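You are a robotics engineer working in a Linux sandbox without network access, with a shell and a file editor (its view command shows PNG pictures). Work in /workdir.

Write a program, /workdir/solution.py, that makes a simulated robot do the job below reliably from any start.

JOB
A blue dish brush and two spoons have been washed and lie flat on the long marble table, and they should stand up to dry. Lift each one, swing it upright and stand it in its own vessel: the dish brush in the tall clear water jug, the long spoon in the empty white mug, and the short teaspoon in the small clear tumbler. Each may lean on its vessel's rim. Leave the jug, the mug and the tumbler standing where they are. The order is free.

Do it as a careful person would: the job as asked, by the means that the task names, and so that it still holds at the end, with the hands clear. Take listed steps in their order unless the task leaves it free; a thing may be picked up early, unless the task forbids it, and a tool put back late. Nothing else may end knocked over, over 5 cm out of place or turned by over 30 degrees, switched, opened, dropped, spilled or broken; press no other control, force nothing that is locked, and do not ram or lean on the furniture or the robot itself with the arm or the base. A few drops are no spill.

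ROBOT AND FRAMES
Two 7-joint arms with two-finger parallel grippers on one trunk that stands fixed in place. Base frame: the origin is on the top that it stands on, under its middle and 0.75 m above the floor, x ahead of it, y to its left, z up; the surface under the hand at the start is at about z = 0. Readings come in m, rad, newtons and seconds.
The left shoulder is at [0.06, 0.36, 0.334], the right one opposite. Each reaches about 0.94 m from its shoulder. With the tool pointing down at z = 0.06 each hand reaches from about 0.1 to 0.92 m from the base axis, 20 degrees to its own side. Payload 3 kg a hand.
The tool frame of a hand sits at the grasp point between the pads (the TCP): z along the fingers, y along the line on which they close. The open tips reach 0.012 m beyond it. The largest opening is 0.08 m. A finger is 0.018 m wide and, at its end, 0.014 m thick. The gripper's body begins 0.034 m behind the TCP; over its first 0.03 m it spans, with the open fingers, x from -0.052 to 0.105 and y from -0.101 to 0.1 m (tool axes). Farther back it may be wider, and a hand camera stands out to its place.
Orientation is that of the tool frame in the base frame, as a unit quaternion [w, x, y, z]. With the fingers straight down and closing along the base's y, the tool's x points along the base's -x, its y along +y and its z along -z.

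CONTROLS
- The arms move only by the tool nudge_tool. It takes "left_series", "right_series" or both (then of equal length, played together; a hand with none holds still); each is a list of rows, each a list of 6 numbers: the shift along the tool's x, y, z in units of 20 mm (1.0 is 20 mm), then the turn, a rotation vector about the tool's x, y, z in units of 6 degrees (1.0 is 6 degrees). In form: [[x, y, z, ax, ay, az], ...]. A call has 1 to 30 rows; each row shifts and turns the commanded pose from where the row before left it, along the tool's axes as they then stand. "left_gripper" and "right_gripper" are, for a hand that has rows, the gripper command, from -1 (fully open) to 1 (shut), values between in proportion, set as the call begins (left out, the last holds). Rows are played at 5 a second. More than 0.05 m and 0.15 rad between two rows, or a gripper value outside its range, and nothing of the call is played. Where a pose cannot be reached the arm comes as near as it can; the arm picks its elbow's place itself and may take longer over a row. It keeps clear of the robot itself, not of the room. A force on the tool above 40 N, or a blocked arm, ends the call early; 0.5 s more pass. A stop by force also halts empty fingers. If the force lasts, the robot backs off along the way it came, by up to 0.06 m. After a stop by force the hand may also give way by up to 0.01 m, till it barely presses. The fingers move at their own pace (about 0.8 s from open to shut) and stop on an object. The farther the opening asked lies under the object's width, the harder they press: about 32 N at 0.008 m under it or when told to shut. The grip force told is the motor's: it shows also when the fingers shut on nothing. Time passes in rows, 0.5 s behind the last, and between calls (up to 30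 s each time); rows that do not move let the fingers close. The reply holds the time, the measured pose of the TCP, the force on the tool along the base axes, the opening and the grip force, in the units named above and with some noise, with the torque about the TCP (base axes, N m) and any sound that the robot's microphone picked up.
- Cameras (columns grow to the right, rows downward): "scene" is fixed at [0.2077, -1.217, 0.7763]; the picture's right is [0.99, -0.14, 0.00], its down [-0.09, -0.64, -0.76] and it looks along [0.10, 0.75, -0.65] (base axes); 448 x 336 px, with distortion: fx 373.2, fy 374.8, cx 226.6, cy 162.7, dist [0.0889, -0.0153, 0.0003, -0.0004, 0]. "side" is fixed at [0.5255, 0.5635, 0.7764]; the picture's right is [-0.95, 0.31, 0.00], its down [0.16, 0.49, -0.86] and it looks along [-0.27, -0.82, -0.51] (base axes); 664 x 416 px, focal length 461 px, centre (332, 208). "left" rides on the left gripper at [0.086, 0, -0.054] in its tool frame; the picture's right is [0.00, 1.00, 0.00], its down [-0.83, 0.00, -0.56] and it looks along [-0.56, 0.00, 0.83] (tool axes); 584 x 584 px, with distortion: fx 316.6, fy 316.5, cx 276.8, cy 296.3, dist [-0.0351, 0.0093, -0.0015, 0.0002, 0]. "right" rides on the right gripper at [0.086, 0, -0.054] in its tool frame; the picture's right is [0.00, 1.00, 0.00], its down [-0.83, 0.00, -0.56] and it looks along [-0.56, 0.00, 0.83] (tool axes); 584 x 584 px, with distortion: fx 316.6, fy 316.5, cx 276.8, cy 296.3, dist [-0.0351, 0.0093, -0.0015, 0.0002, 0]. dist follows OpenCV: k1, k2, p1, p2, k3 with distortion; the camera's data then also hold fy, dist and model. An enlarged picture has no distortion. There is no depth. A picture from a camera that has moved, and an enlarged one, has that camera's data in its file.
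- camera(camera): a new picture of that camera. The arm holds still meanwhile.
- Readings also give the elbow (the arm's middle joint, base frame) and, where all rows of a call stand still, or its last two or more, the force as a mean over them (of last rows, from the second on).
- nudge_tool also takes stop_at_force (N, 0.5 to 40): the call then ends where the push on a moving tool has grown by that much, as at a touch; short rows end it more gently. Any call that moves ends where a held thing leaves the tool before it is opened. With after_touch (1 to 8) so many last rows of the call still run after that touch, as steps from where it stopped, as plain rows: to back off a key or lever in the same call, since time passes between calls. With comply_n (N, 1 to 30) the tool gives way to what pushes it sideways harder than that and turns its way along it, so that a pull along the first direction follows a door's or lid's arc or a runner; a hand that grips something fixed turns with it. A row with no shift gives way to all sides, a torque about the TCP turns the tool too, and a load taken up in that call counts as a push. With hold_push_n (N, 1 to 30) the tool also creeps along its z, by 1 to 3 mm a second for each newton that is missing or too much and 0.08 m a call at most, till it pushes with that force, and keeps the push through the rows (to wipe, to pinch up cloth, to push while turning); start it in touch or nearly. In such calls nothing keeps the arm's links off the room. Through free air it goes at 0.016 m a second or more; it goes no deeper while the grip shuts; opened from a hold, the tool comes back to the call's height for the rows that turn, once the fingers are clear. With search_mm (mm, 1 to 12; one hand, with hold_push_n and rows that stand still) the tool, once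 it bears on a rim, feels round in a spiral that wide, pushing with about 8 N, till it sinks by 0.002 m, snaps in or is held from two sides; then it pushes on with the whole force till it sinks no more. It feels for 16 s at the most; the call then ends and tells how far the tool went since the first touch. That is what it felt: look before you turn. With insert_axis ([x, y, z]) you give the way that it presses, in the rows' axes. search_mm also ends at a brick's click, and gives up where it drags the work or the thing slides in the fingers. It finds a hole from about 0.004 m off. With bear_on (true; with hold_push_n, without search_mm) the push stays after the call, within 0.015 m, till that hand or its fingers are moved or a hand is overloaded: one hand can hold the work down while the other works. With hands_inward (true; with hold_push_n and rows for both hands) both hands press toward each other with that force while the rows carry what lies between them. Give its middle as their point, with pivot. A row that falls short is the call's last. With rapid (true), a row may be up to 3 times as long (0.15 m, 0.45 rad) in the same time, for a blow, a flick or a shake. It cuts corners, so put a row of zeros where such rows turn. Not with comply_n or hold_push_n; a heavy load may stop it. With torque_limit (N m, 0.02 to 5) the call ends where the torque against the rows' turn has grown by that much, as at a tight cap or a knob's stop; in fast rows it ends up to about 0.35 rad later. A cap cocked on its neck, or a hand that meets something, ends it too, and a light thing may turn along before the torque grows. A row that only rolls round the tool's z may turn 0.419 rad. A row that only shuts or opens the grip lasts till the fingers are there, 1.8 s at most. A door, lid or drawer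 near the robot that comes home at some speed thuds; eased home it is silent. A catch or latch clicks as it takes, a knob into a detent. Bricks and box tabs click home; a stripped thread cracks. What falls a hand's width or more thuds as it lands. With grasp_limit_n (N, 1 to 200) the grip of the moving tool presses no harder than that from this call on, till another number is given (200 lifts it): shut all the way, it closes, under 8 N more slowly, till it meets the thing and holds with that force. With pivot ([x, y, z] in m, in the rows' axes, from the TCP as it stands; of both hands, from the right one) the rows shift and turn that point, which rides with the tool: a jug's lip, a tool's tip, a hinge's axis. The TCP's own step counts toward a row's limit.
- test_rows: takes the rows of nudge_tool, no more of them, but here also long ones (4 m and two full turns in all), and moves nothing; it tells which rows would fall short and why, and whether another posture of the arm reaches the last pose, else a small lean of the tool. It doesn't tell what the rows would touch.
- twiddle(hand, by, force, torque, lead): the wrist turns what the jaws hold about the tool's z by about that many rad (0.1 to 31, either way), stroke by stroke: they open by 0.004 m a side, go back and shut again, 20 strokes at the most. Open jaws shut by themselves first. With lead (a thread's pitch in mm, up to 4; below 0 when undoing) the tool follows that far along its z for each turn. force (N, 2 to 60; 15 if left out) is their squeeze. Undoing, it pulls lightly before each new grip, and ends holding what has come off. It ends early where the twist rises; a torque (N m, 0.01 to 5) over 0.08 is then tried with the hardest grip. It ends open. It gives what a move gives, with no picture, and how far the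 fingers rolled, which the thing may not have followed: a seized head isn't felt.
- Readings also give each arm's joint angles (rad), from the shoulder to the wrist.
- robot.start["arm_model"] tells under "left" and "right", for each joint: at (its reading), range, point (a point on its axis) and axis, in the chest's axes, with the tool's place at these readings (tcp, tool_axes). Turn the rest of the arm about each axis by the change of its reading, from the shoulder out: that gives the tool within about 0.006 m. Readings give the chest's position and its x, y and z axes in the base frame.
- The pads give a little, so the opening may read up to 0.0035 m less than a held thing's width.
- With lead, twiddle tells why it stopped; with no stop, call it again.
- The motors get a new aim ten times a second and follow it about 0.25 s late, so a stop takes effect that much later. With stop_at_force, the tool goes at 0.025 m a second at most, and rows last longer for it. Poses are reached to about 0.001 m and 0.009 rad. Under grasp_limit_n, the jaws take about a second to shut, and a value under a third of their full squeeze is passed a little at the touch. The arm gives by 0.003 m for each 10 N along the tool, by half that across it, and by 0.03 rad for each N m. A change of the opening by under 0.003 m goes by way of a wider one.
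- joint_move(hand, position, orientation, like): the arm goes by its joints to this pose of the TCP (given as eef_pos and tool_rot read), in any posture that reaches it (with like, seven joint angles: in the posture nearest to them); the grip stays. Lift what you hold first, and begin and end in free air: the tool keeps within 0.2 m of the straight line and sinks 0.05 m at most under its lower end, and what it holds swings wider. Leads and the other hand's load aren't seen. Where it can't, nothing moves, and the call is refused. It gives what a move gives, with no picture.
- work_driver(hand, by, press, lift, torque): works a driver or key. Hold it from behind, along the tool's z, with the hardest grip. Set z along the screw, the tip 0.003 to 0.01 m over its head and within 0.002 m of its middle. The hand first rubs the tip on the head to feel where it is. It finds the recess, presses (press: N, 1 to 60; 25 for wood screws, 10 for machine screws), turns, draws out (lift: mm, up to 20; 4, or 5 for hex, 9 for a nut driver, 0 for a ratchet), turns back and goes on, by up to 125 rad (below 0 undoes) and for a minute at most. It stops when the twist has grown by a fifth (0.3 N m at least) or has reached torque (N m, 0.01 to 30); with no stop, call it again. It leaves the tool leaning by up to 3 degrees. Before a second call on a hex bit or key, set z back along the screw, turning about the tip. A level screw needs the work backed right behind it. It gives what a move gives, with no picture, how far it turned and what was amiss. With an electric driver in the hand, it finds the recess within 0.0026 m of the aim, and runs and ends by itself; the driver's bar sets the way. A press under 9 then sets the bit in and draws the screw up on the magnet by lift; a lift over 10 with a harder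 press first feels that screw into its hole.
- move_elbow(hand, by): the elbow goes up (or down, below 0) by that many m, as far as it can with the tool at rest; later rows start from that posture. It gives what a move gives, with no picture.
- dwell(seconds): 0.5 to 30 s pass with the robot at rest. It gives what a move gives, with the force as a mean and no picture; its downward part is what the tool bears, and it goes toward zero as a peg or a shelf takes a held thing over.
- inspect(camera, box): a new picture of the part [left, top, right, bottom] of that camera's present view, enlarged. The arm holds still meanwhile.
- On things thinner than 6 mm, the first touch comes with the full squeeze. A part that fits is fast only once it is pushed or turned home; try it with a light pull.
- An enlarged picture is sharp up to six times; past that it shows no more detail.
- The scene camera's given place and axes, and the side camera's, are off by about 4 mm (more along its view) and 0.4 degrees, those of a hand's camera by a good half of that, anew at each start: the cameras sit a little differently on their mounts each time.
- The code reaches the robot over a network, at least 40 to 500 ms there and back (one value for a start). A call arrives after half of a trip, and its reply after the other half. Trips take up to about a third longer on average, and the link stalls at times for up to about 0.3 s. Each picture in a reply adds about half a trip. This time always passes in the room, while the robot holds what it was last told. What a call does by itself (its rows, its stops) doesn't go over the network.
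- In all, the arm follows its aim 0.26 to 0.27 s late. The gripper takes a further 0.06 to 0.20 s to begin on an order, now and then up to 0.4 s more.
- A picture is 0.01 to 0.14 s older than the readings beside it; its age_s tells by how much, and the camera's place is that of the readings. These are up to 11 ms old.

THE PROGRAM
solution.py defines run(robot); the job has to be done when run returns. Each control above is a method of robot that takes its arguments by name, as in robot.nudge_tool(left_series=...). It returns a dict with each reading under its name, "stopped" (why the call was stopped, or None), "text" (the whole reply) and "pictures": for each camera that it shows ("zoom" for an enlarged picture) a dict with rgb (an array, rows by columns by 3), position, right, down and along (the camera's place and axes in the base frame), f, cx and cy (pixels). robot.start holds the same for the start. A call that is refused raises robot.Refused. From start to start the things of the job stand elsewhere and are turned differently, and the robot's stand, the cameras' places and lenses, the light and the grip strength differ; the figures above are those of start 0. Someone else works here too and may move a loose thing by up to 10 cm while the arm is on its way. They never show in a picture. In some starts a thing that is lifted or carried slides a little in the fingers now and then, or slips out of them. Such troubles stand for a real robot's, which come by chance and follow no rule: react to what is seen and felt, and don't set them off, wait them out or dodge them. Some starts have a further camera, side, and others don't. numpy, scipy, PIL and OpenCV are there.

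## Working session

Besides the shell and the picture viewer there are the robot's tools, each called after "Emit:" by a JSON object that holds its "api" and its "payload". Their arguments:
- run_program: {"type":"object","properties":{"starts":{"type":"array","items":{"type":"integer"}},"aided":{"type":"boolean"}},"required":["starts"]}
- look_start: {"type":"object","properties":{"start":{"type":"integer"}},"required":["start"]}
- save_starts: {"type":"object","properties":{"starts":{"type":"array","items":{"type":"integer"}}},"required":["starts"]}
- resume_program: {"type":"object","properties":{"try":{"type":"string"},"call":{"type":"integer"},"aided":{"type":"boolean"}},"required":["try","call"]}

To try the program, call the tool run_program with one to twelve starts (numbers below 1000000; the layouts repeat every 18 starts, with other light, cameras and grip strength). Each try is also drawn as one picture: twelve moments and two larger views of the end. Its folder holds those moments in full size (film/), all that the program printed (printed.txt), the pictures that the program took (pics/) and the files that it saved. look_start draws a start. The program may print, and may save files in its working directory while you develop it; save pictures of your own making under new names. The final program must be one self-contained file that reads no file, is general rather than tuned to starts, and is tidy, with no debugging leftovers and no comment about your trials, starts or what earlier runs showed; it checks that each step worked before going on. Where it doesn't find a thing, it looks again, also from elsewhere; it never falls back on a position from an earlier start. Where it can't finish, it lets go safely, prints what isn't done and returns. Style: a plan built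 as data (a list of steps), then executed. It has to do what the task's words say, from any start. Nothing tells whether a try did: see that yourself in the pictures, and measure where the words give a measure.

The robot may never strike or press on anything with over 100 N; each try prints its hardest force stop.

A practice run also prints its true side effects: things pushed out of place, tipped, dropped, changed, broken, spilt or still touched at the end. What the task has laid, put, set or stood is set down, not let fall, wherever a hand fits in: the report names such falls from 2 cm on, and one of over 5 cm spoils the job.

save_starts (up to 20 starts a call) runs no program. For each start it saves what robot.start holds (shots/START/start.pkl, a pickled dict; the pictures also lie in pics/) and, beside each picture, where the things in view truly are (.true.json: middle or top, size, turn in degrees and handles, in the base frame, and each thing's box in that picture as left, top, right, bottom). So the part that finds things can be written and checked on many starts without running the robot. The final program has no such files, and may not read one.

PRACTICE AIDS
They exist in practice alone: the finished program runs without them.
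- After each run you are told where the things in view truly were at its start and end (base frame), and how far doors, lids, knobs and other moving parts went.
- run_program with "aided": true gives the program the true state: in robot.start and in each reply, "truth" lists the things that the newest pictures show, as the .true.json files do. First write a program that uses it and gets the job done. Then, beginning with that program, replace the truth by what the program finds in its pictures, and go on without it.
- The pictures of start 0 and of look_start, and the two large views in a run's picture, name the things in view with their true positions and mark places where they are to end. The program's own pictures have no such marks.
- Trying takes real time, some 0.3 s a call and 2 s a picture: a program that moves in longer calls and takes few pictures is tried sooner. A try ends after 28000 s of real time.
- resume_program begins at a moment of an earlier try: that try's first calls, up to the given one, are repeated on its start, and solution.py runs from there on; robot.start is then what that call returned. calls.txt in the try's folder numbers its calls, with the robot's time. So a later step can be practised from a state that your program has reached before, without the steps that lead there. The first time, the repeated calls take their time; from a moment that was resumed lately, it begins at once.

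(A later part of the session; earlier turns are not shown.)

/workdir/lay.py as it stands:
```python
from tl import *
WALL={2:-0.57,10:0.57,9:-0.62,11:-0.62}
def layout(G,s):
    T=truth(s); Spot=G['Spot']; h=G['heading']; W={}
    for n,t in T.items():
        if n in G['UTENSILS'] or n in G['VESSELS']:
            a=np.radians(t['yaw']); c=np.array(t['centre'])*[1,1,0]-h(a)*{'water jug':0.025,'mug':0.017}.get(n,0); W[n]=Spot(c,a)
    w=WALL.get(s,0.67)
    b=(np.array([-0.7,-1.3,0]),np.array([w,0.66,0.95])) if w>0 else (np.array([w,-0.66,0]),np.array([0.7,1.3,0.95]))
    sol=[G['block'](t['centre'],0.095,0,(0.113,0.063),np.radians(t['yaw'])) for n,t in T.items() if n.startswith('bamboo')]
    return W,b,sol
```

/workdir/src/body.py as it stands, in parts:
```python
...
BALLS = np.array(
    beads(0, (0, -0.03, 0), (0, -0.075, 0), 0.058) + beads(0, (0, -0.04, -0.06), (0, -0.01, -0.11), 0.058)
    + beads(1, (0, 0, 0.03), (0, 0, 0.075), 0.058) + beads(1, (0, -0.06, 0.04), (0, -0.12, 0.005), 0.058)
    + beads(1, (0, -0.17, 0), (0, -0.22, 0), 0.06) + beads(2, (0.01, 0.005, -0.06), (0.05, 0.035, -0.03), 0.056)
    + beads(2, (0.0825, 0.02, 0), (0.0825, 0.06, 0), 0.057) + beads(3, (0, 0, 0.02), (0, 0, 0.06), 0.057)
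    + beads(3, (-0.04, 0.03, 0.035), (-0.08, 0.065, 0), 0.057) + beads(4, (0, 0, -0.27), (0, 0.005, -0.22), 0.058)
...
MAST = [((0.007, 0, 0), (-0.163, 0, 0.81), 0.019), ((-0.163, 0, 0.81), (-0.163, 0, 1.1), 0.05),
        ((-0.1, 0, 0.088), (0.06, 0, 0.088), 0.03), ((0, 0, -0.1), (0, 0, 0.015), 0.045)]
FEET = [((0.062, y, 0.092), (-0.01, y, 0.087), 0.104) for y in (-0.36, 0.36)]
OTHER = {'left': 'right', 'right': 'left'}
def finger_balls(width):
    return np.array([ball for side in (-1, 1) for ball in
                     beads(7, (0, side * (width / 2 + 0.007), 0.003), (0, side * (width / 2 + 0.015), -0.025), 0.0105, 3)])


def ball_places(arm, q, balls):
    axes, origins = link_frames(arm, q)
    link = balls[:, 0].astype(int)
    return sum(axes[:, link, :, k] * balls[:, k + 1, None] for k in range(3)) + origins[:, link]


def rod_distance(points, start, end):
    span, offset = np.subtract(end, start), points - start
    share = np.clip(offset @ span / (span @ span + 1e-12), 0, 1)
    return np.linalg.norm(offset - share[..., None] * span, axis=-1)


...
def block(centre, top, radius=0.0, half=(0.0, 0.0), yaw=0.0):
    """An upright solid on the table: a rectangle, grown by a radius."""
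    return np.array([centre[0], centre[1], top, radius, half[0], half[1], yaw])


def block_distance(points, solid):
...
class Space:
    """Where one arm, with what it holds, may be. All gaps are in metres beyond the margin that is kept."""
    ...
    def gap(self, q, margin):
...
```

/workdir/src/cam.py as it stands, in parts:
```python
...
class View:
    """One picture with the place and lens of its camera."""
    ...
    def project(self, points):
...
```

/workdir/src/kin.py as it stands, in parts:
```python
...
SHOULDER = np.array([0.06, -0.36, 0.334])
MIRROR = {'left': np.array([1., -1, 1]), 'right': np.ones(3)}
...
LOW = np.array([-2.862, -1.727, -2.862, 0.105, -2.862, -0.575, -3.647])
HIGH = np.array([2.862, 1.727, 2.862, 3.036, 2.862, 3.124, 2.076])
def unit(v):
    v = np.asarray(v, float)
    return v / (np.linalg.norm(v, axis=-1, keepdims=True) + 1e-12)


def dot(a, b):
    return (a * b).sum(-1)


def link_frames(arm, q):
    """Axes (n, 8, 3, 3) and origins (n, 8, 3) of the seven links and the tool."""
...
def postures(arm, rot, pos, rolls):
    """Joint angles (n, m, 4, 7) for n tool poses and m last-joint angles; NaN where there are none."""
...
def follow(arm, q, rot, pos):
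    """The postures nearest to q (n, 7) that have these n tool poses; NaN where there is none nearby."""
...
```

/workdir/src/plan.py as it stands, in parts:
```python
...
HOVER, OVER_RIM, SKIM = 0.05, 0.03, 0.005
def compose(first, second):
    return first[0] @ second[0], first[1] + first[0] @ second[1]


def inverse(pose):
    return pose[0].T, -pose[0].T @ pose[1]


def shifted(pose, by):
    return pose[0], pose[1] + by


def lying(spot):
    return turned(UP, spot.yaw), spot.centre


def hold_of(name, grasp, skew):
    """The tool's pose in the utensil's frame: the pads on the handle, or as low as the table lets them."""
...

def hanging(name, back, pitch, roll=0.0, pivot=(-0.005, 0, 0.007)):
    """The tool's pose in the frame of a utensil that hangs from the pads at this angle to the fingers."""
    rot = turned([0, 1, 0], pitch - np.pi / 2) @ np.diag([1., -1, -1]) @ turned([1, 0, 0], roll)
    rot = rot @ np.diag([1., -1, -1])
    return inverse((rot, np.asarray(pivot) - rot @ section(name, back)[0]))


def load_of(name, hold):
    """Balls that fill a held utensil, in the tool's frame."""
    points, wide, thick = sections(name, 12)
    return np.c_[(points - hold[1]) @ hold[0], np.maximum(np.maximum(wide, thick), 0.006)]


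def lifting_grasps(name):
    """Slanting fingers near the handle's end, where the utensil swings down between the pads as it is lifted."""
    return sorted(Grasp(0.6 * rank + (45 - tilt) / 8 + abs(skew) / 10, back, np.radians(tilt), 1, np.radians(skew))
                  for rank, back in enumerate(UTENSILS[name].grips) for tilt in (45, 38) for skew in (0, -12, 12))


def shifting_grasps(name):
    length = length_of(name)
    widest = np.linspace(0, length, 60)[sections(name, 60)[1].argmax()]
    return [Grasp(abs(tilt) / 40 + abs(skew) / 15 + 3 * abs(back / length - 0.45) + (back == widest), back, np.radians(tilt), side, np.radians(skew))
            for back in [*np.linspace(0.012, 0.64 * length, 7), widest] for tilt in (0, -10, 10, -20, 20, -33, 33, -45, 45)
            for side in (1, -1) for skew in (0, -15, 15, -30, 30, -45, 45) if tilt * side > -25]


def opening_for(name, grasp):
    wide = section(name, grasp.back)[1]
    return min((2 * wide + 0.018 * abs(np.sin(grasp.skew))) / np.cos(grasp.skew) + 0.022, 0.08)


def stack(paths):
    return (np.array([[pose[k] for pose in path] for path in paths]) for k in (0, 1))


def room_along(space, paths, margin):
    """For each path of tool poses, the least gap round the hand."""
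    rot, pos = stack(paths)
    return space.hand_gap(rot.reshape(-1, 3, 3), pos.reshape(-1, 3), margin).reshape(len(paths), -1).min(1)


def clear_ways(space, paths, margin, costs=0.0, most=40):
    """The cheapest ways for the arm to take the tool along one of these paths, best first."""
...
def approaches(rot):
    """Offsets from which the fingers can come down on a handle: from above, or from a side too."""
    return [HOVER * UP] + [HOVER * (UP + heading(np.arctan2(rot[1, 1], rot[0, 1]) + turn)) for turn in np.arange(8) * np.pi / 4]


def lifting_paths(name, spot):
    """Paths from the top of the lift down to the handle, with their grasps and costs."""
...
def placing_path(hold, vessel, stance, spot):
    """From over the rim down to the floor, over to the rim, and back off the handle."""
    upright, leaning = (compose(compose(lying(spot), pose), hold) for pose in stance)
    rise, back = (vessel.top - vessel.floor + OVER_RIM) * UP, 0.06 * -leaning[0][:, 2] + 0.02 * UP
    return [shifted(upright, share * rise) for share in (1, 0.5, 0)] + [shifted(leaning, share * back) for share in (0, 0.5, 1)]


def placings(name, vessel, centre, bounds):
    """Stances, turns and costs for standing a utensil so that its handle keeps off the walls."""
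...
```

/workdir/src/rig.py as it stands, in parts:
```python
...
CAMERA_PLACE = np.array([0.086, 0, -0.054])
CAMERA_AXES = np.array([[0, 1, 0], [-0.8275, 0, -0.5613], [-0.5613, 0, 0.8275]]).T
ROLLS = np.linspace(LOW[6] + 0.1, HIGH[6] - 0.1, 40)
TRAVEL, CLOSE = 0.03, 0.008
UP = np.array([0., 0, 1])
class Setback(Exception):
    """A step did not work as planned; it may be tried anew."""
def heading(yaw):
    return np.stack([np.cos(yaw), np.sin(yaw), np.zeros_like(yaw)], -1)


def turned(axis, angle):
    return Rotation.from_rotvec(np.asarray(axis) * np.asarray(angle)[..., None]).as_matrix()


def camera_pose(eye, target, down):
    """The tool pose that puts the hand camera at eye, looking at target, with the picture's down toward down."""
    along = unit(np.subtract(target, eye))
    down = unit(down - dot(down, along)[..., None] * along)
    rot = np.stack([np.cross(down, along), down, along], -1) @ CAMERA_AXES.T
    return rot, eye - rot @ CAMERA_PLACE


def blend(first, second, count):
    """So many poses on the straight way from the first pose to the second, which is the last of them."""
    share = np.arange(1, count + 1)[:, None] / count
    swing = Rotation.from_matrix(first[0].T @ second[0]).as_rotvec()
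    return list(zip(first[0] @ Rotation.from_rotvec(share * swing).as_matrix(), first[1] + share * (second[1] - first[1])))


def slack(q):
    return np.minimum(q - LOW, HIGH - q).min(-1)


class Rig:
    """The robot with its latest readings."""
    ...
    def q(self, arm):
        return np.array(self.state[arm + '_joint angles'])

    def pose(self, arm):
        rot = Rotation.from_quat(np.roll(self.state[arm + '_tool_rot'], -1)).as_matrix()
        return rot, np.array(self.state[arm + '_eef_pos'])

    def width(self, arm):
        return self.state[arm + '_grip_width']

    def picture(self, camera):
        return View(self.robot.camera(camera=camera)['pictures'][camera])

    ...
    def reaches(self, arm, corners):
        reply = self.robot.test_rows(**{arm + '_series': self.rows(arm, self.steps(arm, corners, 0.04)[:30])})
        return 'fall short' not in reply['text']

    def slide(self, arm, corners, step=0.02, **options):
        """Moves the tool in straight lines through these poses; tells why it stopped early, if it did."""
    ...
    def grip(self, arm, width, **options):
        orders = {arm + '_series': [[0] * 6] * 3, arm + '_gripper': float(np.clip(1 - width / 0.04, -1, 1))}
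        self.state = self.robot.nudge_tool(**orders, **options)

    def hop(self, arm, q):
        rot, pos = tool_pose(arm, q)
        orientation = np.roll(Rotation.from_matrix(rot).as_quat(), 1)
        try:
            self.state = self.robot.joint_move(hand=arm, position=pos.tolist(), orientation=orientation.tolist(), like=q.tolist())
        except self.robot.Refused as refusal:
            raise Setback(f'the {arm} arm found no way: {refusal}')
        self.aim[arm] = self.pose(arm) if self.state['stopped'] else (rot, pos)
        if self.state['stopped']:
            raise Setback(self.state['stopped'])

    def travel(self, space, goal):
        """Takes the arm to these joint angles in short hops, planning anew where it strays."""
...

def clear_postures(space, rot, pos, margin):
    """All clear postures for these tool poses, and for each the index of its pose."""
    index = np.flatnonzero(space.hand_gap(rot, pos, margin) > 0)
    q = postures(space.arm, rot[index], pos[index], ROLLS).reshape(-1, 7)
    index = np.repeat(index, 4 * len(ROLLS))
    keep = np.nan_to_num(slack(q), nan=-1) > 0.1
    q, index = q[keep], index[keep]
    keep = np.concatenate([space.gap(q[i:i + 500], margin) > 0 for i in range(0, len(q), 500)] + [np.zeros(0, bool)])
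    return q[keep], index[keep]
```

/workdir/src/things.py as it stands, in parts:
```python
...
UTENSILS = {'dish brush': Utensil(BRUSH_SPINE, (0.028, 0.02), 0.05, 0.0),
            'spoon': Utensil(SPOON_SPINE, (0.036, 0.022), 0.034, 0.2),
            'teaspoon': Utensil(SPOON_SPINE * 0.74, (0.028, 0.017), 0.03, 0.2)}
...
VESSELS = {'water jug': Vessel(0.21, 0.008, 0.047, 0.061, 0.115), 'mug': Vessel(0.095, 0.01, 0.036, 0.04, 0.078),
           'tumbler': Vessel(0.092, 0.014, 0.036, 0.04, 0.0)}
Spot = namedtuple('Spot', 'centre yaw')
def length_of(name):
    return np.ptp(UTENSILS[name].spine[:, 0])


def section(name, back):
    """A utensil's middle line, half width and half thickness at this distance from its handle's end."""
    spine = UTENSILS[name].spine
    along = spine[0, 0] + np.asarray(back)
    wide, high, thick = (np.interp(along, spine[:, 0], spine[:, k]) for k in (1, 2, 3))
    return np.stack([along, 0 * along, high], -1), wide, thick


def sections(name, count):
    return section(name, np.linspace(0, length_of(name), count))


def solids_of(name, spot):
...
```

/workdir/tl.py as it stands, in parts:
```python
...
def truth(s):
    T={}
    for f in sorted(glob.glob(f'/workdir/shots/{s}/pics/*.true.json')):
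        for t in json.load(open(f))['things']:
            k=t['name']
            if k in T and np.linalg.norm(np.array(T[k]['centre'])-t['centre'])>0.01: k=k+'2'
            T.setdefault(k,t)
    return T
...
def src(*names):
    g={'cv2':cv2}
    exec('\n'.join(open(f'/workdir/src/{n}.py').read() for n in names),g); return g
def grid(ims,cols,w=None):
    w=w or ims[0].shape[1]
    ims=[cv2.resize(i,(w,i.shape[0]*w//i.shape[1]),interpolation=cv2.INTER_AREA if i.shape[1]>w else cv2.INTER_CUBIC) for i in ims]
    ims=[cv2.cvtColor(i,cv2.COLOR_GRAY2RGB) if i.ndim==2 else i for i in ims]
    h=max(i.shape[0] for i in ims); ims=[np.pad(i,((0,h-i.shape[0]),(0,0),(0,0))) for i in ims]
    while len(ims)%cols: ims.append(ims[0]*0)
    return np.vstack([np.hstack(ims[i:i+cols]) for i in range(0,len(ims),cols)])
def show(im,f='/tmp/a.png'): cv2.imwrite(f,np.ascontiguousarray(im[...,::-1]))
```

```bash
cd /workdir; python3 - <<'EOF'
s=open('src/plan.py').read()
a=s.index("def hanging("); b=s.index("def load_of")
s=s[:a]+'''def hanging(name, back, pitch, roll=0.0, pivot=(-0.007, 0, 0.009)):
    """The tool's pose in the frame of a utensil that hangs from the pads at this angle to the fingers."""
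    sin, cos = np.sin(pitch), np.cos(pitch)
    rot = np.array([[sin, 0, cos], [0, -1, 0], [cos, 0, -sin]]) @ turned([1, 0, 0], roll)
    return inverse((rot, np.asarray(pivot) - rot @ section(name, back)[0]))


'''+s[b:]
open('src/plan.py','w').write(s)
s=open('src/rig.py').read()
s=s.replace('''        except self.robot.Refused as refusal:
            raise Setback(f'the {arm} arm found no way: {refusal}')
''','''        except self.robot.Refused:
            if not self.reaches(arm, [(rot, pos)]) or self.slide(arm, [(rot, pos)], 0.03):
                raise Setback(f'the {arm} arm cannot go on along its way')
            return
''')
s=s.replace("TRAVEL, CLOSE = 0.03, 0.008","TRAVEL, CLOSE = 0.03, 0.006")
s=s.replace("ROLLS = np.linspace(LOW[6] + 0.1, HIGH[6] - 0.1, 40)","ROLLS = np.linspace(LOW[6] + 0.12, HIGH[6] - 0.12, 32)")
s=s[:s.index("def clear_postures")]
open('src/rig.py','w').write(s)
EOF
cat > src/room.py <<'EOF'
# ---------------------------------------------------------------- the table
class Table:
    """The table stands in a corner: one wall along its far side, the other beyond its left end."""
    HALF = np.array([0.38, 0.7])

    def __init__(self, centre):
        self.centre = np.array([centre[0], centre[1], 0.0])
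        self.facing = 1.0 if centre[0] > 0 else -1.0
        corners = self.place(np.array([[-1.2, -1.2], [self.HALF[0], self.HALF[1] + 0.14]]))
        self.bounds = corners.min(0), corners.max(0) + 0.95 * UP

    def place(self, local):
        """From the table's own axes, x toward the wall and y toward the corner, to the base frame."""
        return self.centre + self.facing * np.pad(np.asarray(local, float), [(0, 0)] * (np.ndim(local) - 1) + [(0, 1)])

    def local(self, points):
        return self.facing * (np.asarray(points) - self.centre)[..., :2]

    def inset(self, points):
        return (self.HALF - np.abs(self.local(points))).min(-1)

    def cells(self, size):
        x, y = (np.arange(size / 2 - half, half, size) for half in self.HALF)
        return self.place(np.stack(np.meshgrid(x, y), -1).reshape(-1, 2))


EOF
cat > src/job.py <<'EOF'
# ---------------------------------------------------------------- the job
FOLDED = np.array([0, -0.75, 0, 2.45, 0, 1.75, -0.78])
BASES = np.array([(x, y, z, r) for y in (-0.36, 0.36) for x, z, r in ((0.06, 0.05, 0.07), (0.06, 0.14, 0.062), (-0.02, 0.05, 0.07))]
                 + [(*p, r) for a, b, r in MAST for p in np.linspace(a, b, int(np.linalg.norm(np.subtract(a, b)) / r / 1.2) + 1)])


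class Job:
    """What is known of the things, and the steps that change it."""

    def __init__(self, robot):
        self.rig, self.eyes = Rig(robot), Eyes(robot)
        self.table, self.clutter = None, []
        self.spots, self.stood = {}, {}
        self.arm = self.main = None
        self.parks, self.hold, self.refused = {}, None, []

    # ------------------------------------------------------------ space
    def solids(self, without=None):
        found = [solid for name, spot in self.spots.items() if name != without for solid in solids_of(name, spot)]
        return found + self.clutter + list(self.stood.values())

    def space(self, arm=None, without=None, width=None, load=None, steep=None):
        arm = arm or self.arm
        other = self.rig.q(OTHER[arm]) if arm == self.arm else self.parks[OTHER[arm]]
        width = self.rig.width(arm) if width is None else width
        return Space(arm, self.rig.q(arm), other, self.table.bounds, self.solids(without), width, load, steep)

    def choose_parks(self):
        work = self.table.place([0, -0.25])
        self.main = min(OTHER, key=lambda arm: np.linalg.norm(SHOULDER * MIRROR[arm] - work))
        for arm in OTHER:
            q = FOLDED + np.outer(np.linspace(-2.6, 2.6, 27), np.eye(7)[0])
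            self.arm = arm
            apart = np.linalg.norm((ball_places(arm, q, BALLS[BALLS[:, 0] >= 2]) - work)[..., :2], axis=-1).min(1)
            self.parks[arm] = q[np.argmax(np.where(self.space().gap(q, TRAVEL) > 0, apart, 0))]

    def use(self, arm):
        """Makes this the working arm, with the other one folded away."""
        self.arm = OTHER[arm]
        if np.abs(self.rig.q(self.arm) - self.parks[self.arm]).max() > 0.2:
            self.rig.travel(self.space(), self.parks[self.arm])
        self.arm = arm

    # ------------------------------------------------------------ looking
    def look(self):
        return self.eyes.sight(self.rig.picture(self.arm), self.rig, self.arm)

    def seen_from(self, q, cells):
        """How well the hand camera sees each cell of the table in each posture."""
        axes, origins = link_frames(self.arm, q)
        eye = origins[:, 7] + axes[:, 7] @ CAMERA_PLACE
        ray = cells - eye[:, None]
        local, far = ray @ (axes[:, 7] @ CAMERA_AXES), np.linalg.norm(ray, axis=-1)
        across, down = local[..., 0] / np.maximum(local[..., 2], 1e-3), local[..., 1] / np.maximum(local[..., 2], 1e-3)
        inside = (np.abs(across) < 0.78) & (down > -0.8) & (down < np.where(np.abs(across) < 0.25, 0.55, 0.2))
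        arms = [np.c_[ball_places(OTHER[self.arm], self.rig.q(OTHER[self.arm]), BALLS)[0], BALLS[:, 4]], BASES]
        own = BALLS[BALLS[:, 0] <= 4]
        for k, places in enumerate(ball_places(self.arm, q, own)):
            balls = np.vstack(arms + [np.c_[places, own[:, 4]]])
            offset = balls[:, :3] - eye[k]
            along = np.clip(unit(ray[k]) @ offset.T, 0, far[k][:, None])
            inside[k] &= (dot(offset, offset) - 2 * along * (unit(ray[k]) @ offset.T) + along ** 2 > balls[:, 3] ** 2).all(1)
        return inside * np.clip((0.8 - far) / 0.3, 0, 1) * np.clip(4 * (-ray[..., 2] / far - 0.6), 0, 1)

    def go_and_look(self, cells, need):
        """Takes the hand camera to where it sees most of the cells that need a look, and lessens their need."""
        rng, count = self.rig.rng, 500
        target = cells[rng.choice(len(cells), count, p=need / need.sum())]
        eye = target + np.c_[rng.normal(0, 0.09, (count, 2)), rng.uniform(0.34, 0.5, count)]
        rot, pos = camera_pose(eye, target + np.c_[rng.normal(0, 0.06, (count, 2)), np.zeros(count)], heading(rng.uniform(0, 2 * np.pi, count)))
        q = postures(self.arm, rot, pos, ROLLS).reshape(count, -1, 7)
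        effort = np.where(slack(q) > 0.2, np.linalg.norm(q - self.rig.q(self.arm), axis=-1), np.inf)
        q, effort = q[np.arange(count), effort.argmin(1)], effort.min(1)
        keep = np.argsort(effort)[:min(250, np.isfinite(effort).sum())]
        keep = keep[self.space().gap(q[keep], TRAVEL) > 0]
        if not len(keep):
            raise Setback('no place to look from')
        seen = self.seen_from(q[keep], cells)
        best = np.argmax(seen @ need / (1 + 0.12 * effort[keep]))
        self.rig.travel(self.space(), q[keep[best]])
        need *= 1 - 0.7 * seen[best]
        return self.look()

    def survey(self):
        """Finds the table, the things of the job and what else stands in the way."""
        sights = [self.eyes.sight(View(picture), self.rig, camera) for camera, picture in self.rig.state['pictures'].items()]
        self.table = self.eyes.table(sights)
        self.clutter = [block(self.table.place([0.1, 0]), 0.26, 0, Table.HALF - [0.1, 0])]
        self.choose_parks()
        self.use(self.main)
        cells = self.table.cells(0.05)
        need = np.interp(self.table.local(cells)[:, 1], [0.1, 0.35], [1, 0.1])
        for count in range(6):
            sights.append(self.go_and_look(cells, need))
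        self.table = self.eyes.table(sights)
        self.clutter = self.eyes.clutter(sights, self.table)
        for name in [*UTENSILS, *VESSELS]:
            self.spots[name] = self.eyes.find(name, sights, self.table)

    def search(self, name):
        """Looks for a thing anew, first round where it last was."""
        cells = self.table.cells(0.04)
        last = self.spots[name].centre
        need = 0.01 + np.exp(-np.linalg.norm(cells - last, axis=1) ** 2 / 0.03)
        sights = [self.go_and_look(cells, need) for _ in range(2)]
        self.spots[name] = self.eyes.find(name, sights, self.table)

    def recheck(self, name, tolerance):
        """Looks at a thing from where the hand is; it has to be where it was."""
        old, new = self.spots[name], self.eyes.refind(name, self.look(), self.spots[name])
        if new is None or np.linalg.norm(new.centre - old.centre) > tolerance or (name in UTENSILS and np.cos(new.yaw - old.yaw) < 0.985):
            self.spots[name] = new or old
            raise Setback(f'the {name} is not where it was', None if new else name)
        self.spots[name] = new
        return compose(lying(new), inverse(lying(old)))

    # ------------------------------------------------------------ planning
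    def untried(self, paths):
        """Extra costs that steer off the grasps that have failed."""
        ends = np.array([np.r_[path[4][1], 0.05 * path[4][0].ravel()] for path in paths])
        return sum((4.0 * (np.linalg.norm(ends - failed, axis=1) < 0.008) for failed in self.refused), np.zeros(len(paths)))

    def placing_ways(self, arm, name, vessel, hold, q=None):
        options = list(placings(name, VESSELS[vessel], self.spots[vessel].centre, self.table.bounds))
        paths = [placing_path(hold, VESSELS[vessel], stance, Spot(self.spots[vessel].centre, yaw)) for stance, yaw, _ in options]
        space = self.space(arm, name, UTENSILS[name].opening)
        space.q = space.q if q is None else q
        return [(way, *options[way.index][:2]) for way in clear_ways(space, paths, CLOSE, np.array([option[2] for option in options]))]

    def able_arms(self, name, vessel):
        hold = hanging(name, UTENSILS[name].grips[0], UTENSILS[name].droop)
        return [arm for arm in (self.main, OTHER[self.main]) if self.placing_ways(arm, name, vessel, hold)]

    def lifting_way(self, arms, name, spot, margin):
        paths, grasps, costs = lifting_paths(name, spot)
        for arm in arms:
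            ways = clear_ways(self.space(arm, name, UTENSILS[name].opening), paths, margin, costs + self.untried(paths), 10)
            if ways:
                return arm, ways[0], grasps[ways[0].index]
        return None

    def free_spots(self, arms, name):
        """Spots near a utensil where it would lie clear of everything, best first, with their costs."""
        here, solids = self.spots[name], self.solids(name)
        moves = [0 * UP] + [far * heading(way) for far in (0.04, 0.08, 0.12, 0.17, 0.23) for way in np.radians(np.arange(0, 360, 30))]
        spots = [Spot(here.centre + move, here.yaw + turn) for move in moves for turn in np.radians(np.arange(-150, 151, 25))]
        costs = np.array([8 * np.linalg.norm(spot.centre - here.centre) + 0.7 * abs(spot.yaw - here.yaw) for spot in spots])
        points = np.array([spot.centre + np.outer(sections(name, 7)[0][:, 0], heading(spot.yaw)) for spot in spots])
        clear = np.min([block_distance(points, solid) - 0.025 for solid in solids] + [self.table.inset(points) - 0.04]
                       + [rod_distance(points + 0.09 * UP, a, b) - radius - 0.025 for a, b, radius in FEET + MAST[2:]], (0, 2))
        hold = hold_of(name, lifting_grasps(name)[0], 0.0)
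        paths = [[shifted(compose(lying(spot), hold), high * UP) for high in (0, 0.07, 0.14)] for spot in spots]
        room = room_along(self.space(arms[0], name), paths, CLOSE)
        costs += 40 * np.clip(0.03 - clear, 0, 0.03) + 8 * (room < 0.004) + 100 * np.clip(-room, 0, 0.05)
        return [(spots[i], costs[i]) for i in np.argsort(costs) if clear[i] > 0]

    def shifting_way(self, arms, name):
        """A grasp anywhere on a utensil, and a low carry to a spot from which it can be lifted."""
        here, grasps = self.spots[name], shifting_grasps(name)
        poses = [compose(lying(here), hold_of(name, grasp, grasp.skew)) for grasp in grasps]
        starts = []
        for arm in (self.main, OTHER[self.main]):
            for width in (0.034, 0.046, 0.062):
                space = self.space(arm, name, width)
                chosen = [i for i, grasp in enumerate(grasps) if width - 0.016 * (width > 0.04) - (width < 0.04) < opening_for(name, grasp) <= width]
                if chosen:
                    room = room_along(space, [[poses[i]] for i in chosen], CLOSE)
                    chosen = [(i, away) for i, gap in zip(chosen, room) if gap > 0 for away in approaches(poses[i][0])]
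                    paths = [[shifted(poses[i], share * away) for share in (1, 0.75, 0.5, 0.25, 0)] for i, away in chosen]
                    costs = np.array([grasps[i].cost + 0.5 * bool(away[:2].any()) for i, away in chosen])
                    if paths:
                        starts += [(way.cost + 2 * (arm != self.main), arm, width, way, grasps[chosen[way.index][0]])
                                   for way in clear_ways(space, paths, CLOSE, costs + self.untried(paths), 400)]
        starts.sort(key=lambda start: start[0])
        best, targets = None, []
        for spot, cost in self.free_spots(arms, name)[:150]:
            if len(targets) < 30:
                targets.append((spot, cost + 5 * (self.lifting_way(arms[:1], name, spot, 0.014) is None)))
        distinct = list({(arm, grasp, np.round(way.first[2:5:2] / 1.5).tobytes()): (cost, arm, width, way, grasp)
                         for cost, arm, width, way, grasp in starts[::-1]}.values())
        for cost, arm, width, way, grasp in sorted(distinct, key=lambda start: start[0])[:60]:
            if best and cost + min(extra for _, extra in targets) > best[0]:
                break
            for spot, extra in sorted(targets, key=lambda target: target[1]):
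                if best and cost + extra > best[0]:
                    break
                carry = self.carry(self.space(arm, name, width), name, way, grasp, spot)
                if carry:
                    best = cost + extra, arm, width, way, grasp, carry, spot
        return best and best[1:]

    def carry(self, space, name, way, grasp, spot):
        """Tool poses that skim a gripped utensil over to the spot and leave it there, if all is clear."""
        start, hold = way.poses[-1], hold_of(name, grasp, 0.0)
        end = compose(lying(spot), hold)
        line = [shifted(pose, SKIM * UP) for pose in blend(start, end, 8)]
        poses = line + [end, shifted(end, 0.5 * HOVER * UP), shifted(end, 1.5 * HOVER * UP)]
        points = np.array([pos + sections(name, 7)[0] @ rot.T for rot, pos in (compose(pose, inverse(hold)) for pose in line)])
        gaps = [block_distance(points, solid) for solid in space.solids] + [rod_distance(points, *MAST[3][:2]) - MAST[3][2]]
        if np.min(gaps + [self.table.inset(points) + 0.03]) < 0.02 or room_along(space, [poses], CLOSE)[0] < 0:
            return None
        track = [way.last[None]]
        for rot, pos in poses:
            track.append(follow(space.arm, track[-1], rot[None], pos[None]))
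            if not slack(track[-1])[0] > 0.12 or np.abs(track[-1] - track[-2]).max() > 0.6:
                return None
        return poses if space.gap(np.concatenate(track), CLOSE).min() > 0 else None

    # ------------------------------------------------------------ handling
    def move(self, poses, step=0.02, **options):
        stopped = self.rig.slide(self.arm, poses, step, **options)
        if stopped:
            raise Setback(f'the {self.arm} hand did not get through: {stopped}')

    def feel_down(self, pose, early, late):
        """Lowers the tool to this pose and on till it touches; tells how far above the pose that was, or None."""
        if not self.rig.slide(self.arm, [shifted(pose, early * UP)], 0.005, stop_at_force=3):
            if not self.rig.slide(self.arm, [shifted(pose, -late * UP)], 0.0015, stop_at_force=2.5):
                return None
        return self.rig.pose(self.arm)[1][2] - pose[1][2]

    def take(self, arm, name, way, width, onward=()):
        """Goes down to a lying utensil and grips it; tells by how much the planned poses have to be moved."""
        self.use(arm)
        self.rig.grip(arm, width)
        self.rig.travel(self.space(), way.first)
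        self.refused.append(np.r_[way.poses[4][1], 0.05 * way.poses[4][0].ravel()])
        self.retreat = []
        if not self.rig.reaches(arm, [*way.poses, *onward]):
            raise Setback(f'the {arm} hand cannot reach the {name} that way')
        hover = next(k for k, pose in enumerate(way.poses) if pose[1][2] < way.poses[-1][1][2] + HOVER + 0.001)
        self.move(way.poses[1:hover + 1] or way.poses[:1])
        self.retreat = way.poses[hover::-1]
        change = self.recheck(name, 0.015)
        poses = [compose(change, pose) for pose in way.poses]
        self.retreat = poses[-2::-1]
        self.move([poses[-2]], 0.01, stop_at_force=4) if poses[-2][1][2] > poses[-1][1][2] + 0.02 else None
        last = poses[-1]
        self.move([shifted(last, unit(poses[-2][1] - last[1]) * 0.01)], 0.005, stop_at_force=3)
        lowest = last[1][2] - 0.012 * abs(last[0][2, 2]) - 0.009 * abs(last[0][2, 0])
        touch = self.feel_down(last, 0.004, 0.003 if lowest < 0.001 else 0)
        if touch is not None and touch > 0.0025:
            raise Setback(f'the fingers came down on something beside the {name}', name)
        self.recheck(name, 0.008)
        self.rig.grip(arm, 0)
        if self.rig.width(arm) < 0.0006:
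            raise Setback(f'the fingers shut beside the {name}', name)
        self.refused.pop()
        return poses

    def check_grip(self, name):
        if self.rig.width(self.arm) < 0.0006:
            self.hold = None
            raise Setback(f'the {name} slipped out of the fingers', name)

    def shift(self, arms, name):
        found = self.shifting_way(arms, name)
        if not found:
            raise Setback(f'there is no room to grip the {name}')
        arm, width, way, grasp, carry, spot = found
        note('shift', arm, name, grasp, spot, way.cost)
        self.take(arm, name, way, width, carry[:9:2])
        self.retreat = []
        self.move([shifted(self.rig.aim[arm], SKIM * UP), *carry[:-2]], 0.012)
        self.retreat = carry[-2:]
        self.check_grip(name)
        self.spots[name] = spot
        self.let_go(width)
        self.recheck(name, 0.04)

    def let_go(self, width):
        self.rig.grip(self.arm, width)
        self.hold, poses, self.retreat = None, self.retreat, []
        self.move(poses, 0.015) if poses else None

    def lift(self, name, vessel):
        """Grips a utensil near its handle's end, after shifting it to where there is room, and lets it swing down."""
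        arms = self.able_arms(name, vessel)
        if not arms:
            raise Setback(f'neither hand can get over the {vessel}')
        for _ in range(3):
            found = self.lifting_way(arms, name, self.spots[name], CLOSE)
            if found and found[1].cost < 9:
                break
            self.shift(arms, name)
        else:
            raise Setback(f'there is no room to lift the {name}')
        arm, way, grasp = found
        note('lift', arm, name, grasp, way.cost)
        poses = self.take(arm, name, way, UTENSILS[name].opening)
        self.retreat = []
        self.hold = hanging(name, grasp.back, UTENSILS[name].droop)
        self.eyes.back = grasp.back
        self.move(poses[-2::-1], 0.012)
        self.check_grip(name)
        self.measure_hold(name, self.look())

    def measure_hold(self, name, sight):
        hold = self.eyes.hold(name, sight, self.rig.pose(self.arm), self.hold)
        if hold is None:
            raise Setback(f'the {name} is not seen in the hand')
        self.hold = hold

    def bring(self, name, vessel):
        """Swings the held utensil upright and aims its tip at the middle of the vessel."""
        arm, stance = self.arm, None
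        for _ in range(8):
            path = stance and placing_path(self.hold, VESSELS[vessel], stance, Spot(self.spots[vessel].centre, yaw))
            space = self.space(arm, name, UTENSILS[name].opening)
            off = path and np.linalg.norm(compose(self.rig.aim[arm], inverse(self.hold))[1] - compose(path[0], inverse(self.hold))[1])
            if path and off < 0.06 and room_along(space, [path], CLOSE / 2)[0] > 0 and self.rig.reaches(arm, path):
                note('off', off)
                self.move(path[:1])
                if off < 0.004:
                    self.path, self.stance = path, compose(lying(Spot(self.spots[vessel].centre, yaw)), stance[1])
                    return
            else:
                ways = self.placing_ways(arm, name, vessel, self.hold)
                if not ways:
                    raise Setback(f'there is no room for the hand over the {vessel}')
                way, stance, yaw = ways[0]
                note('place', way.cost, way.first)
                steep = min(0.45, -self.rig.pose(arm)[0][2, 2], -way.poses[0][0][2, 2]) - 0.15
                self.rig.travel(self.space(arm, name, None, load_of(name, self.hold), steep), way.first)
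            self.check_grip(name)
            sight = self.look()
            self.measure_hold(name, sight)
            spot = self.eyes.refind(vessel, sight, self.spots[vessel])
            self.spots[vessel] = spot
        raise Setback(f'the {name} does not keep its place in the hand')

    def lower(self, name, vessel):
        """Lets the held utensil down onto the vessel's floor."""
        self.retreat = self.path[:1]
        touch = self.feel_down(self.path[2], 0.012, 0.012)
        note('floor', touch)
        self.check_grip(name)
        self.look()
        if touch is None or touch > 0.02:
            raise Setback(f'the {name} did not meet the floor of the {vessel}')
        self.path = [shifted(pose, (touch + 0.001) * UP) for pose in self.path]

    def release(self, name, vessel):
        """Leans the utensil toward the rim and leaves it there."""
        self.move(self.path[2:3])
        self.rig.slide(self.arm, self.path[3:4], 0.005, stop_at_force=3)
        self.retreat = self.path[4:]
        del self.spots[name]
        self.stood[name] = block(self.spots[vessel].centre, length_of(name) + 0.015, 0.45 * length_of(name))
        self.let_go(UTENSILS[name].opening)
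        self.look()

    def recover(self, name, lost):
        if self.hold is not None:
            raise RuntimeError('held')
        self.let_go(max(self.rig.width(self.arm), UTENSILS[name].opening))
        if lost:
            self.search(lost)


EOF
cat > src/main.py <<'EOF'
PLAN = [(name, vessel, (Job.lift, Job.bring, Job.lower, Job.release))
        for name, vessel in (('dish brush', 'water jug'), ('spoon', 'mug'), ('teaspoon', 'tumbler'))]


def run(robot):
    job = Job(spy(robot))
    job.survey()
    pending = [(*task, 5) for task in PLAN]
    while pending:
        name, vessel, steps, tries = pending.pop(0)
        try:
            for step in steps:
                note('--', step.__name__, name)
                step(job, name, vessel)
        except Setback as setback:
            print('setback:', setback.args[0])
            job.recover(name, (*setback.args, None)[1])
            if tries > 1:
                pending.append((name, vessel, steps, tries - 1))
            else:
                print('NOT DONE', name)
EOF
cat > src/dev.py <<'EOF'
import time, json, pickle
np.set_printoptions(precision=3, suppress=True, linewidth=200)
LOG = {'t0': time.time(), 'n': 0, 'truth': {}}
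def note(*a):
    a = [tuple(round(float(v), 3) for v in x) if type(x).__name__ == 'Grasp' else round(float(x), 4) if isinstance(x, float) else x for x in a]
    print('[%d %ds]' % (LOG['n'], time.time() - LOG['t0']), *a, flush=True)
def remember(reply):
    seen = set()
    for t in reply.get('truth', []):
        k = t['name'] if t['name'] in UTENSILS or t['name'] in VESSELS else (t['name'], round(t['centre'][0], 1))
        LOG['truth'][k] = t
class spy:
    def __init__(s, robot):
        s.r, s.start, s.Refused, s.f = robot, robot.start, robot.Refused, open('log.jsonl', 'w'); remember(s.start)
    def __getattr__(s, k):
        def call(**kw):
            try: r = getattr(s.r, k)(**kw)
            except s.Refused as e:
                note('REFUSED', k, e); s.f.write(json.dumps({'n': LOG['n'], 'call': k, 'kw': kw, 'refused': str(e)}) + '\n'); raise
            LOG['n'] += 1; remember(r)
            s.f.write(json.dumps({'n': LOG['n'], 'call': k, 'kw': kw, 'reply': {a: b for a, b in r.items() if a not in ('pictures',) and (a != 'text' or k == 'test_rows')}}, default=str) + '\n'); s.f.flush()
            if k == 'test_rows' and 'fall short' in r['text']: note('TEST', r['text'][:200])
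            if r.get('stopped') and 'as much as was asked' not in r['stopped']: note('STOP', k, r['stopped'][:200])
            return r
        return call
EOF
cat > src/eyes_truth.py <<'EOF'
class Eyes:
    def __init__(s, robot): s.robot = robot; s.all = []
    def sight(s, view, rig, camera):
        s.all.append(dict(n=LOG['n'], camera=camera, state={k: v for k, v in rig.state.items() if k not in ('pictures', 'truth', 'text', 'arm_model')}, truth=dict(LOG['truth'])))
        pickle.dump(s.all, open('sights.pkl', 'wb')); return view
    def table(s, sights):
        T = LOG['truth']; lids = sorted((t['centre'] for k, t in T.items() if k[0] == 'bamboo lid'), key=lambda c: abs(c[0]))
        key = tuple(np.round(T['water jug']['centre'][:2], 1)) if 'water jug' in T else None
        return Table(TABLES[np.argmin(np.linalg.norm(EYE0 - np.r_[s.robot.start['left_eef_pos'], s.robot.start['right_eef_pos']], axis=1))])
    def clutter(s, sights, table):
        return [block(table.place([0.12, 0.045]), 0.095, 0, (0.113, 0.063), np.radians(-93)), block(table.place([0.295, 0.115]), 0.095, 0, (0.113, 0.063), np.radians(-88)), block(table.place([0.12, 0.5]), 0.27, 0, (0.26, 0.2))]
    def find(s, name, sights=None, table=None):
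        t = LOG['truth'][name]; a = np.radians(t['yaw'])
        return Spot(np.array(t['centre']) * [1, 1, 0] - heading(a) * {'water jug': 0.025, 'mug': 0.017}.get(name, 0), a)
    def refind(s, name, sight, old): return s.find(name)
    def hold(s, name, sight, pose, old):
        t = LOG['truth'][name]; R, p = pose; c = R.T @ (t['centre'] - p); h = R.T @ (t['handles'][0] - p)
        cz, hu, hz = {'spoon': (0.009, -0.026, 0.008), 'teaspoon': (0.007, -0.019, 0.007), 'dish brush': (0.02, -0.065, 0.013)}[name]
        def miss(x):
            H = inverse(hanging(name, x[0], x[1], 0, (x[2], 0, 0.009)))
            return np.r_[H[1] + H[0] @ [0, 0, cz] - c, H[1] + H[0] @ [hu, 0, hz] - h, 0.3 * (x[2] + 0.006)]
        from scipy.optimize import least_squares
        x = least_squares(miss, [0.03, 0.2, -0.006]).x
        note('hold', name, 'back %.3f pitch %.1f x %.4f' % (x[0], np.degrees(x[1]), x[2]), 'y %.4f' % c[1], 'tilt', t['tilt'])
        return hanging(name, x[0], x[1], 0, (x[2], 0, 0.009))
EOF
python3 - <<'EOF'
from lay import *
E=[];TB=[]
for s in range(18):
    S=start(s); T=truth(s); E.append(list(S['left_eef_pos'])+list(S['right_eef_pos']))
    lids=sorted([t['centre'] for n,t in T.items() if n.startswith('bamboo')],key=lambda c:abs(c[0]))
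    print(s,lids,[ (n,t['centre']) for n,t in T.items() if n.startswith(('microfibre','tissue refill','salt'))])
print(np.round(E,3))
EOF
```

```text
0 [[0.41, -0.1, 0.085], [0.585, -0.03, 0.085]] []
1 [[0.41, -0.2, 0.085], [0.585, -0.13, 0.085]] []
2 [] []
3 [[0.41, 0.2, 0.085]] []
4 [[0.41, 0.25, 0.085]] []
5 [[0.41, 0.1, 0.085], [0.585, 0.17, 0.085]] []
6 [[0.41, -0.2, 0.085], [0.585, -0.13, 0.085]] []
7 [[0.41, 0.0, 0.085]] []
8 [[0.41, 0.1, 0.085], [0.585, 0.17, 0.085]] []
9 [] []
10 [] []
11 [] []
12 [[0.41, -0.1, 0.085], [0.585, -0.03, 0.085]] []
13 [[0.41, 0.0, 0.085], [0.585, 0.07, 0.085]] []
14 [[0.41, 0.1, 0.085]] []
15 [[0.41, -0.1, 0.085], [0.585, -0.03, 0.085]] []
16 [[0.41, -0.2, 0.085], [0.585, -0.13, 0.085]] [('tissue refill pack', [0.57, 0.12, 0.025])]
17 [[0.41, -0.1, 0.085], [0.585, -0.03, 0.085]] []
[[ 0.406 -0.058  0.47   0.069 -0.78   0.495]
 [ 0.478 -0.085  0.47   0.069 -0.78   0.456]
 [ 0.376  0.469  0.509  0.535  0.015  0.508]
 [ 0.484  0.034  0.476  0.401 -0.385  0.439]
 [ 0.464  0.142  0.489  0.543 -0.409  0.499]
 [ 0.481 -0.066  0.441  0.421 -0.477  0.51 ]
 [ 0.409 -0.037  0.459  0.069 -0.78   0.505]
 [ 0.485 -0.007  0.524  0.36  -0.422  0.507]
 [ 0.541 -0.035  0.424  0.356 -0.379  0.455]
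 [ 0.192  0.758  0.499  0.407  0.054  0.459]
 [ 0.483 -0.047  0.432  0.393 -0.395  0.482]
 [ 0.069  0.78   0.487  0.484  0.026  0.464]
 [ 0.407 -0.054  0.488  0.069 -0.78   0.484]
 [ 0.485 -0.017  0.513  0.069 -0.78   0.456]
 [ 0.478 -0.081  0.458  0.326 -0.506  0.462]
 [ 0.478 -0.083  0.437  0.068 -0.78   0.475]
 [ 0.484 -0.036  0.423  0.069 -0.78   0.493]
 [ 0.485 -0.016  0.448  0.068 -0.78   0.507]]
```

```bash
cd /workdir; cat > src/sight.py <<'EOF'
# ---------------------------------------------------------------- pictures of the table
def ring(radius, count):
    return radius * heading(np.arange(count) * 2 * np.pi / count)


def pedestal(y):
    """Clouds of points whose outlines cover an arm's fixed foot."""
    plate = np.array([(x, side * half, z) for x, half in ((-0.154, 0.06), (-0.09, 0.095), (0.045, 0.095), (0.072, 0.05))
                      for side in (-1, 1) for z in (0, 0.02)])
    hump = np.array([(-0.15, side * 0.05, z) for side in (-1, 1) for z in (0.0, 0.07)])
    column = ring(0.062, 12)
    return [cloud + [0.06, y, 0] for cloud in (plate, np.vstack([hump, column, column + 0.14 * UP]), np.vstack([column, column + 0.26 * UP]))]


FIXTURES = pedestal(-0.36) + pedestal(0.36) + [np.vstack([ring(0.046, 14), ring(0.046, 14) + 0.04 * UP]),
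                                               np.vstack([ring(0.022, 8), ring(0.022, 8) + 0.09 * UP]),
                                               np.array([(x, y, z) for x in (-0.128, 0.08) for y in (-0.034, 0.034) for z in (0.07, 0.105)])]
BASES = np.array([(x, y, z, r) for y in (-0.36, 0.36) for x, z, r in ((0.06, 0.05, 0.07), (0.06, 0.14, 0.062), (-0.02, 0.05, 0.07))]
                 + [(*p, r) for a, b, r in MAST for p in np.linspace(a, b, int(np.linalg.norm(np.subtract(a, b)) / r / 1.2) + 1)])


class Sight(View):
    """A picture, in shades that do not depend on the light, with the parts that the robot hides."""

    def __init__(self, picture, camera, state):
        super().__init__(picture)
        self.shown = 1 - self.robot_outline(camera, state).astype(np.float32)
        smooth = np.log(cv2.GaussianBlur(self.rgb.astype(np.float32), (0, 0), 0.7) + 6)
        self.light = smooth.mean(-1)
        tint = cv2.GaussianBlur(smooth[..., :2] - smooth[..., 1:], (0, 0), 1.0)
        usable = tint[(self.light > np.median(self.light)) & (self.rgb.max(-1) < 250)]
        self.tint = tint - np.median(usable[usable.sum(1) < np.percentile(usable.sum(1), 45)], 0)

    def robot_outline(self, camera, state):
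        mask = np.zeros(self.rgb.shape[:2], np.uint8)
        clouds = list(FIXTURES)
        balls = [np.c_[np.linspace(*MAST[0][:2], 60), np.full(60, 0.021)]]
        for arm in OTHER:
            q, width = state[arm + '_joint angles'], state[arm + '_grip_width']
            parts = BALLS[BALLS[:, 0] < 6] if arm == camera else np.vstack([BALLS, finger_balls(width)])
            balls.append(np.c_[ball_places(arm, q, parts)[0], parts[:, 4] + 0.006])
            if arm == camera:
                mask[int(0.905 * len(mask)):] = 1
                rot, pos = self.axes @ CAMERA_AXES.T, self.eye - self.axes @ CAMERA_AXES.T @ CAMERA_PLACE
                for levels in (((0.013, 0, 0.016), (-0.013, 0, 0.018)), ((-0.012, 0.006, 0.018), (-0.036, 0.012, 0.032))):
                    clouds += [pos + np.array([(x, side * (width / 2 + y), z) for z, *ys in levels for y in ys for x in (-0.011, 0.011)]) @ rot.T
                               for side in (-1, 1)]
        for *centre, radius in np.vstack(balls):
            ray = centre - self.eye
            if dot(unit(ray), self.axes[:, 2]) > 0.3 and np.linalg.norm(ray) > 1.1 * radius:
                across = unit(np.cross(ray, self.axes[:, 0]))
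                grown = radius / np.sqrt(1 - radius ** 2 / dot(ray, ray))
                clouds.append(centre + ring(grown, 12)[:, :2] @ [across, np.cross(unit(ray), across)])
        for cloud in clouds:
            ahead = cloud[(cloud - self.eye) @ self.axes[:, 2] > 0.01]
            if len(ahead) > 2:
                cv2.fillConvexPoly(mask, cv2.convexHull(self.project(ahead).round().astype(np.int32)), 1)
        return mask

    def sample(self, layer, points):
        """The values of a layer of this picture where these points appear; zero outside."""
        pixels = self.project(points).astype(np.float32)
        flat = np.pad(pixels.reshape(-1, 2), ((0, -(pixels.size // 2) % 1024), (0, 0))).reshape(-1, 1024, 2)
        values = cv2.remap(layer, flat, None, cv2.INTER_LINEAR)
        return values.reshape(-1, *layer.shape[2:])[:pixels.size // 2].reshape(pixels.shape[:-1] + layer.shape[2:])


def grid_of(low, high, step, height=0.0):
    x, y = np.meshgrid(np.arange(low[0], high[0], step), np.arange(low[1], high[1], step))
    return np.stack([x, y, np.full_like(x, height)], -1)


def find_table(sights):
    """Lays the table's outline where the pictures show most marble inside it and least round it."""
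    step = 0.01
    cells = grid_of((-0.9, -1.5), (0.9, 1.5), step)
    votes, weights = 0, 0.3
    for sight in sights:
        marble = np.clip((0.28 - np.linalg.norm(sight.tint, axis=-1)) / 0.08, -1, 1)
        weight = sight.sample(sight.shown, cells) * (sight.eye[2] / np.linalg.norm(cells - sight.eye, axis=-1)) ** 2
        votes, weights = votes + weight * sight.sample(marble, cells), weights + weight
    evidence = (votes / weights).astype(np.float32)
    size = np.round(2 * Table.HALF / step).astype(int)
    inside, around = (cv2.boxFilter(evidence, -1, tuple(size + rim), normalize=False, borderType=cv2.BORDER_CONSTANT) for rim in (1, 17))
    score = 2 * inside - around
    score[(np.abs(cells[..., :2]) > Table.HALF - [0.05, 0.4]).any(-1)] = -np.inf
    find_table.evidence = evidence
    return Table(cells.reshape(-1, 3)[score.argmax()])


EOF
cat > an11.py <<'EOF'
from lay import *
G=src('kin','cam','body','rig','things','room','sight'); globals().update(G)
ims=[];ms=[]
for s in range(18):
    S=start(s); si={c:Sight(p,c,S) for c,p in S['pictures'].items()}
    t2=find_table([v for c,v in si.items() if c!='side']); t=find_table(list(si.values()))
    T=truth(s); lids=sorted([x['centre'] for n,x in T.items() if n.startswith('bamboo')],key=lambda c:abs(c[0]))
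    print(s,t.centre,t2.centre,WALL.get(s,0.67)-0.38*np.sign(WALL.get(s,0.67)),lids[:1] and t.local(lids[0]))
    e=cv2.cvtColor(((find_table.evidence+1)*127).astype(np.uint8),cv2.COLOR_GRAY2RGB); a=((t.centre[:2]-Table.HALF+[0.9,1.5])*100).astype(int); b=a+[76,140]
    cv2.rectangle(e,tuple(a),tuple(b),(255,0,0),1); ims.append(e[::-1])
    if s in(1,5):
        for v in si.values():
            im=(255*(v.rgb/255.)**0.6).astype(np.uint8); cs,_=cv2.findContours((v.shown<0.5).astype(np.uint8),cv2.RETR_LIST,cv2.CHAIN_APPROX_NONE); cv2.drawContours(im,cs,-1,(255,0,255),1); ms.append(im)
show(np.vstack([grid(ims,9),grid(ms,4,405)]))
EOF
python3 an11.py
```

```text
0 [ 0.29 -0.08  0.  ] [ 0.29 -0.08  0.  ] 0.29000000000000004 [ 0.12 -0.02]
1 [ 0.29 -0.19  0.  ] [ 0.29 -0.2   0.  ] 0.29000000000000004 [ 0.12 -0.01]
2 [-0.19  0.02  0.  ] [-0.18 -0.02  0.  ] -0.18999999999999995 []
3 [0.29 0.15 0.  ] [0.3  0.16 0.  ] 0.29000000000000004 [0.12 0.05]
4 [0.29 0.24 0.  ] [0.28 0.24 0.  ] 0.29000000000000004 [0.12 0.01]
5 [0.29 0.12 0.  ] [0.28 0.12 0.  ] 0.29000000000000004 [ 0.12 -0.02]
6 [ 0.28 -0.18  0.  ] [ 0.28 -0.17  0.  ] 0.29000000000000004 [ 0.13 -0.02]
7 [0.29 0.02 0.  ] [ 0.28 -0.01  0.  ] 0.29000000000000004 [ 0.12 -0.02]
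8 [0.3  0.12 0.  ] [0.3  0.12 0.  ] 0.29000000000000004 [ 0.11 -0.02]
9 [-0.24  0.13  0.  ] [-0.24  0.13  0.  ] -0.24 []
10 [0.19 0.21 0.  ] [0.19 0.21 0.  ] 0.18999999999999995 []
11 [-0.24  0.24  0.  ] [-0.24  0.23  0.  ] -0.24 []
12 [ 0.28 -0.08  0.  ] [ 0.28 -0.08  0.  ] 0.29000000000000004 [ 0.13 -0.02]
13 [0.29 0.02 0.  ] [0.28 0.02 0.  ] 0.29000000000000004 [ 0.12 -0.02]
14 [0.29 0.11 0.  ] [0.29 0.01 0.  ] 0.29000000000000004 [ 0.12 -0.01]
15 [ 0.29 -0.08  0.  ] [ 0.29 -0.08  0.  ] 0.29000000000000004 [ 0.12 -0.02]
16 [ 0.28 -0.18  0.  ] [ 0.28 -0.18  0.  ] 0.29000000000000004 [ 0.13 -0.02]
17 [ 0.28 -0.08  0.  ] [ 0.28 -0.07  0.  ] 0.29000000000000004 [ 0.13 -0.02]
```

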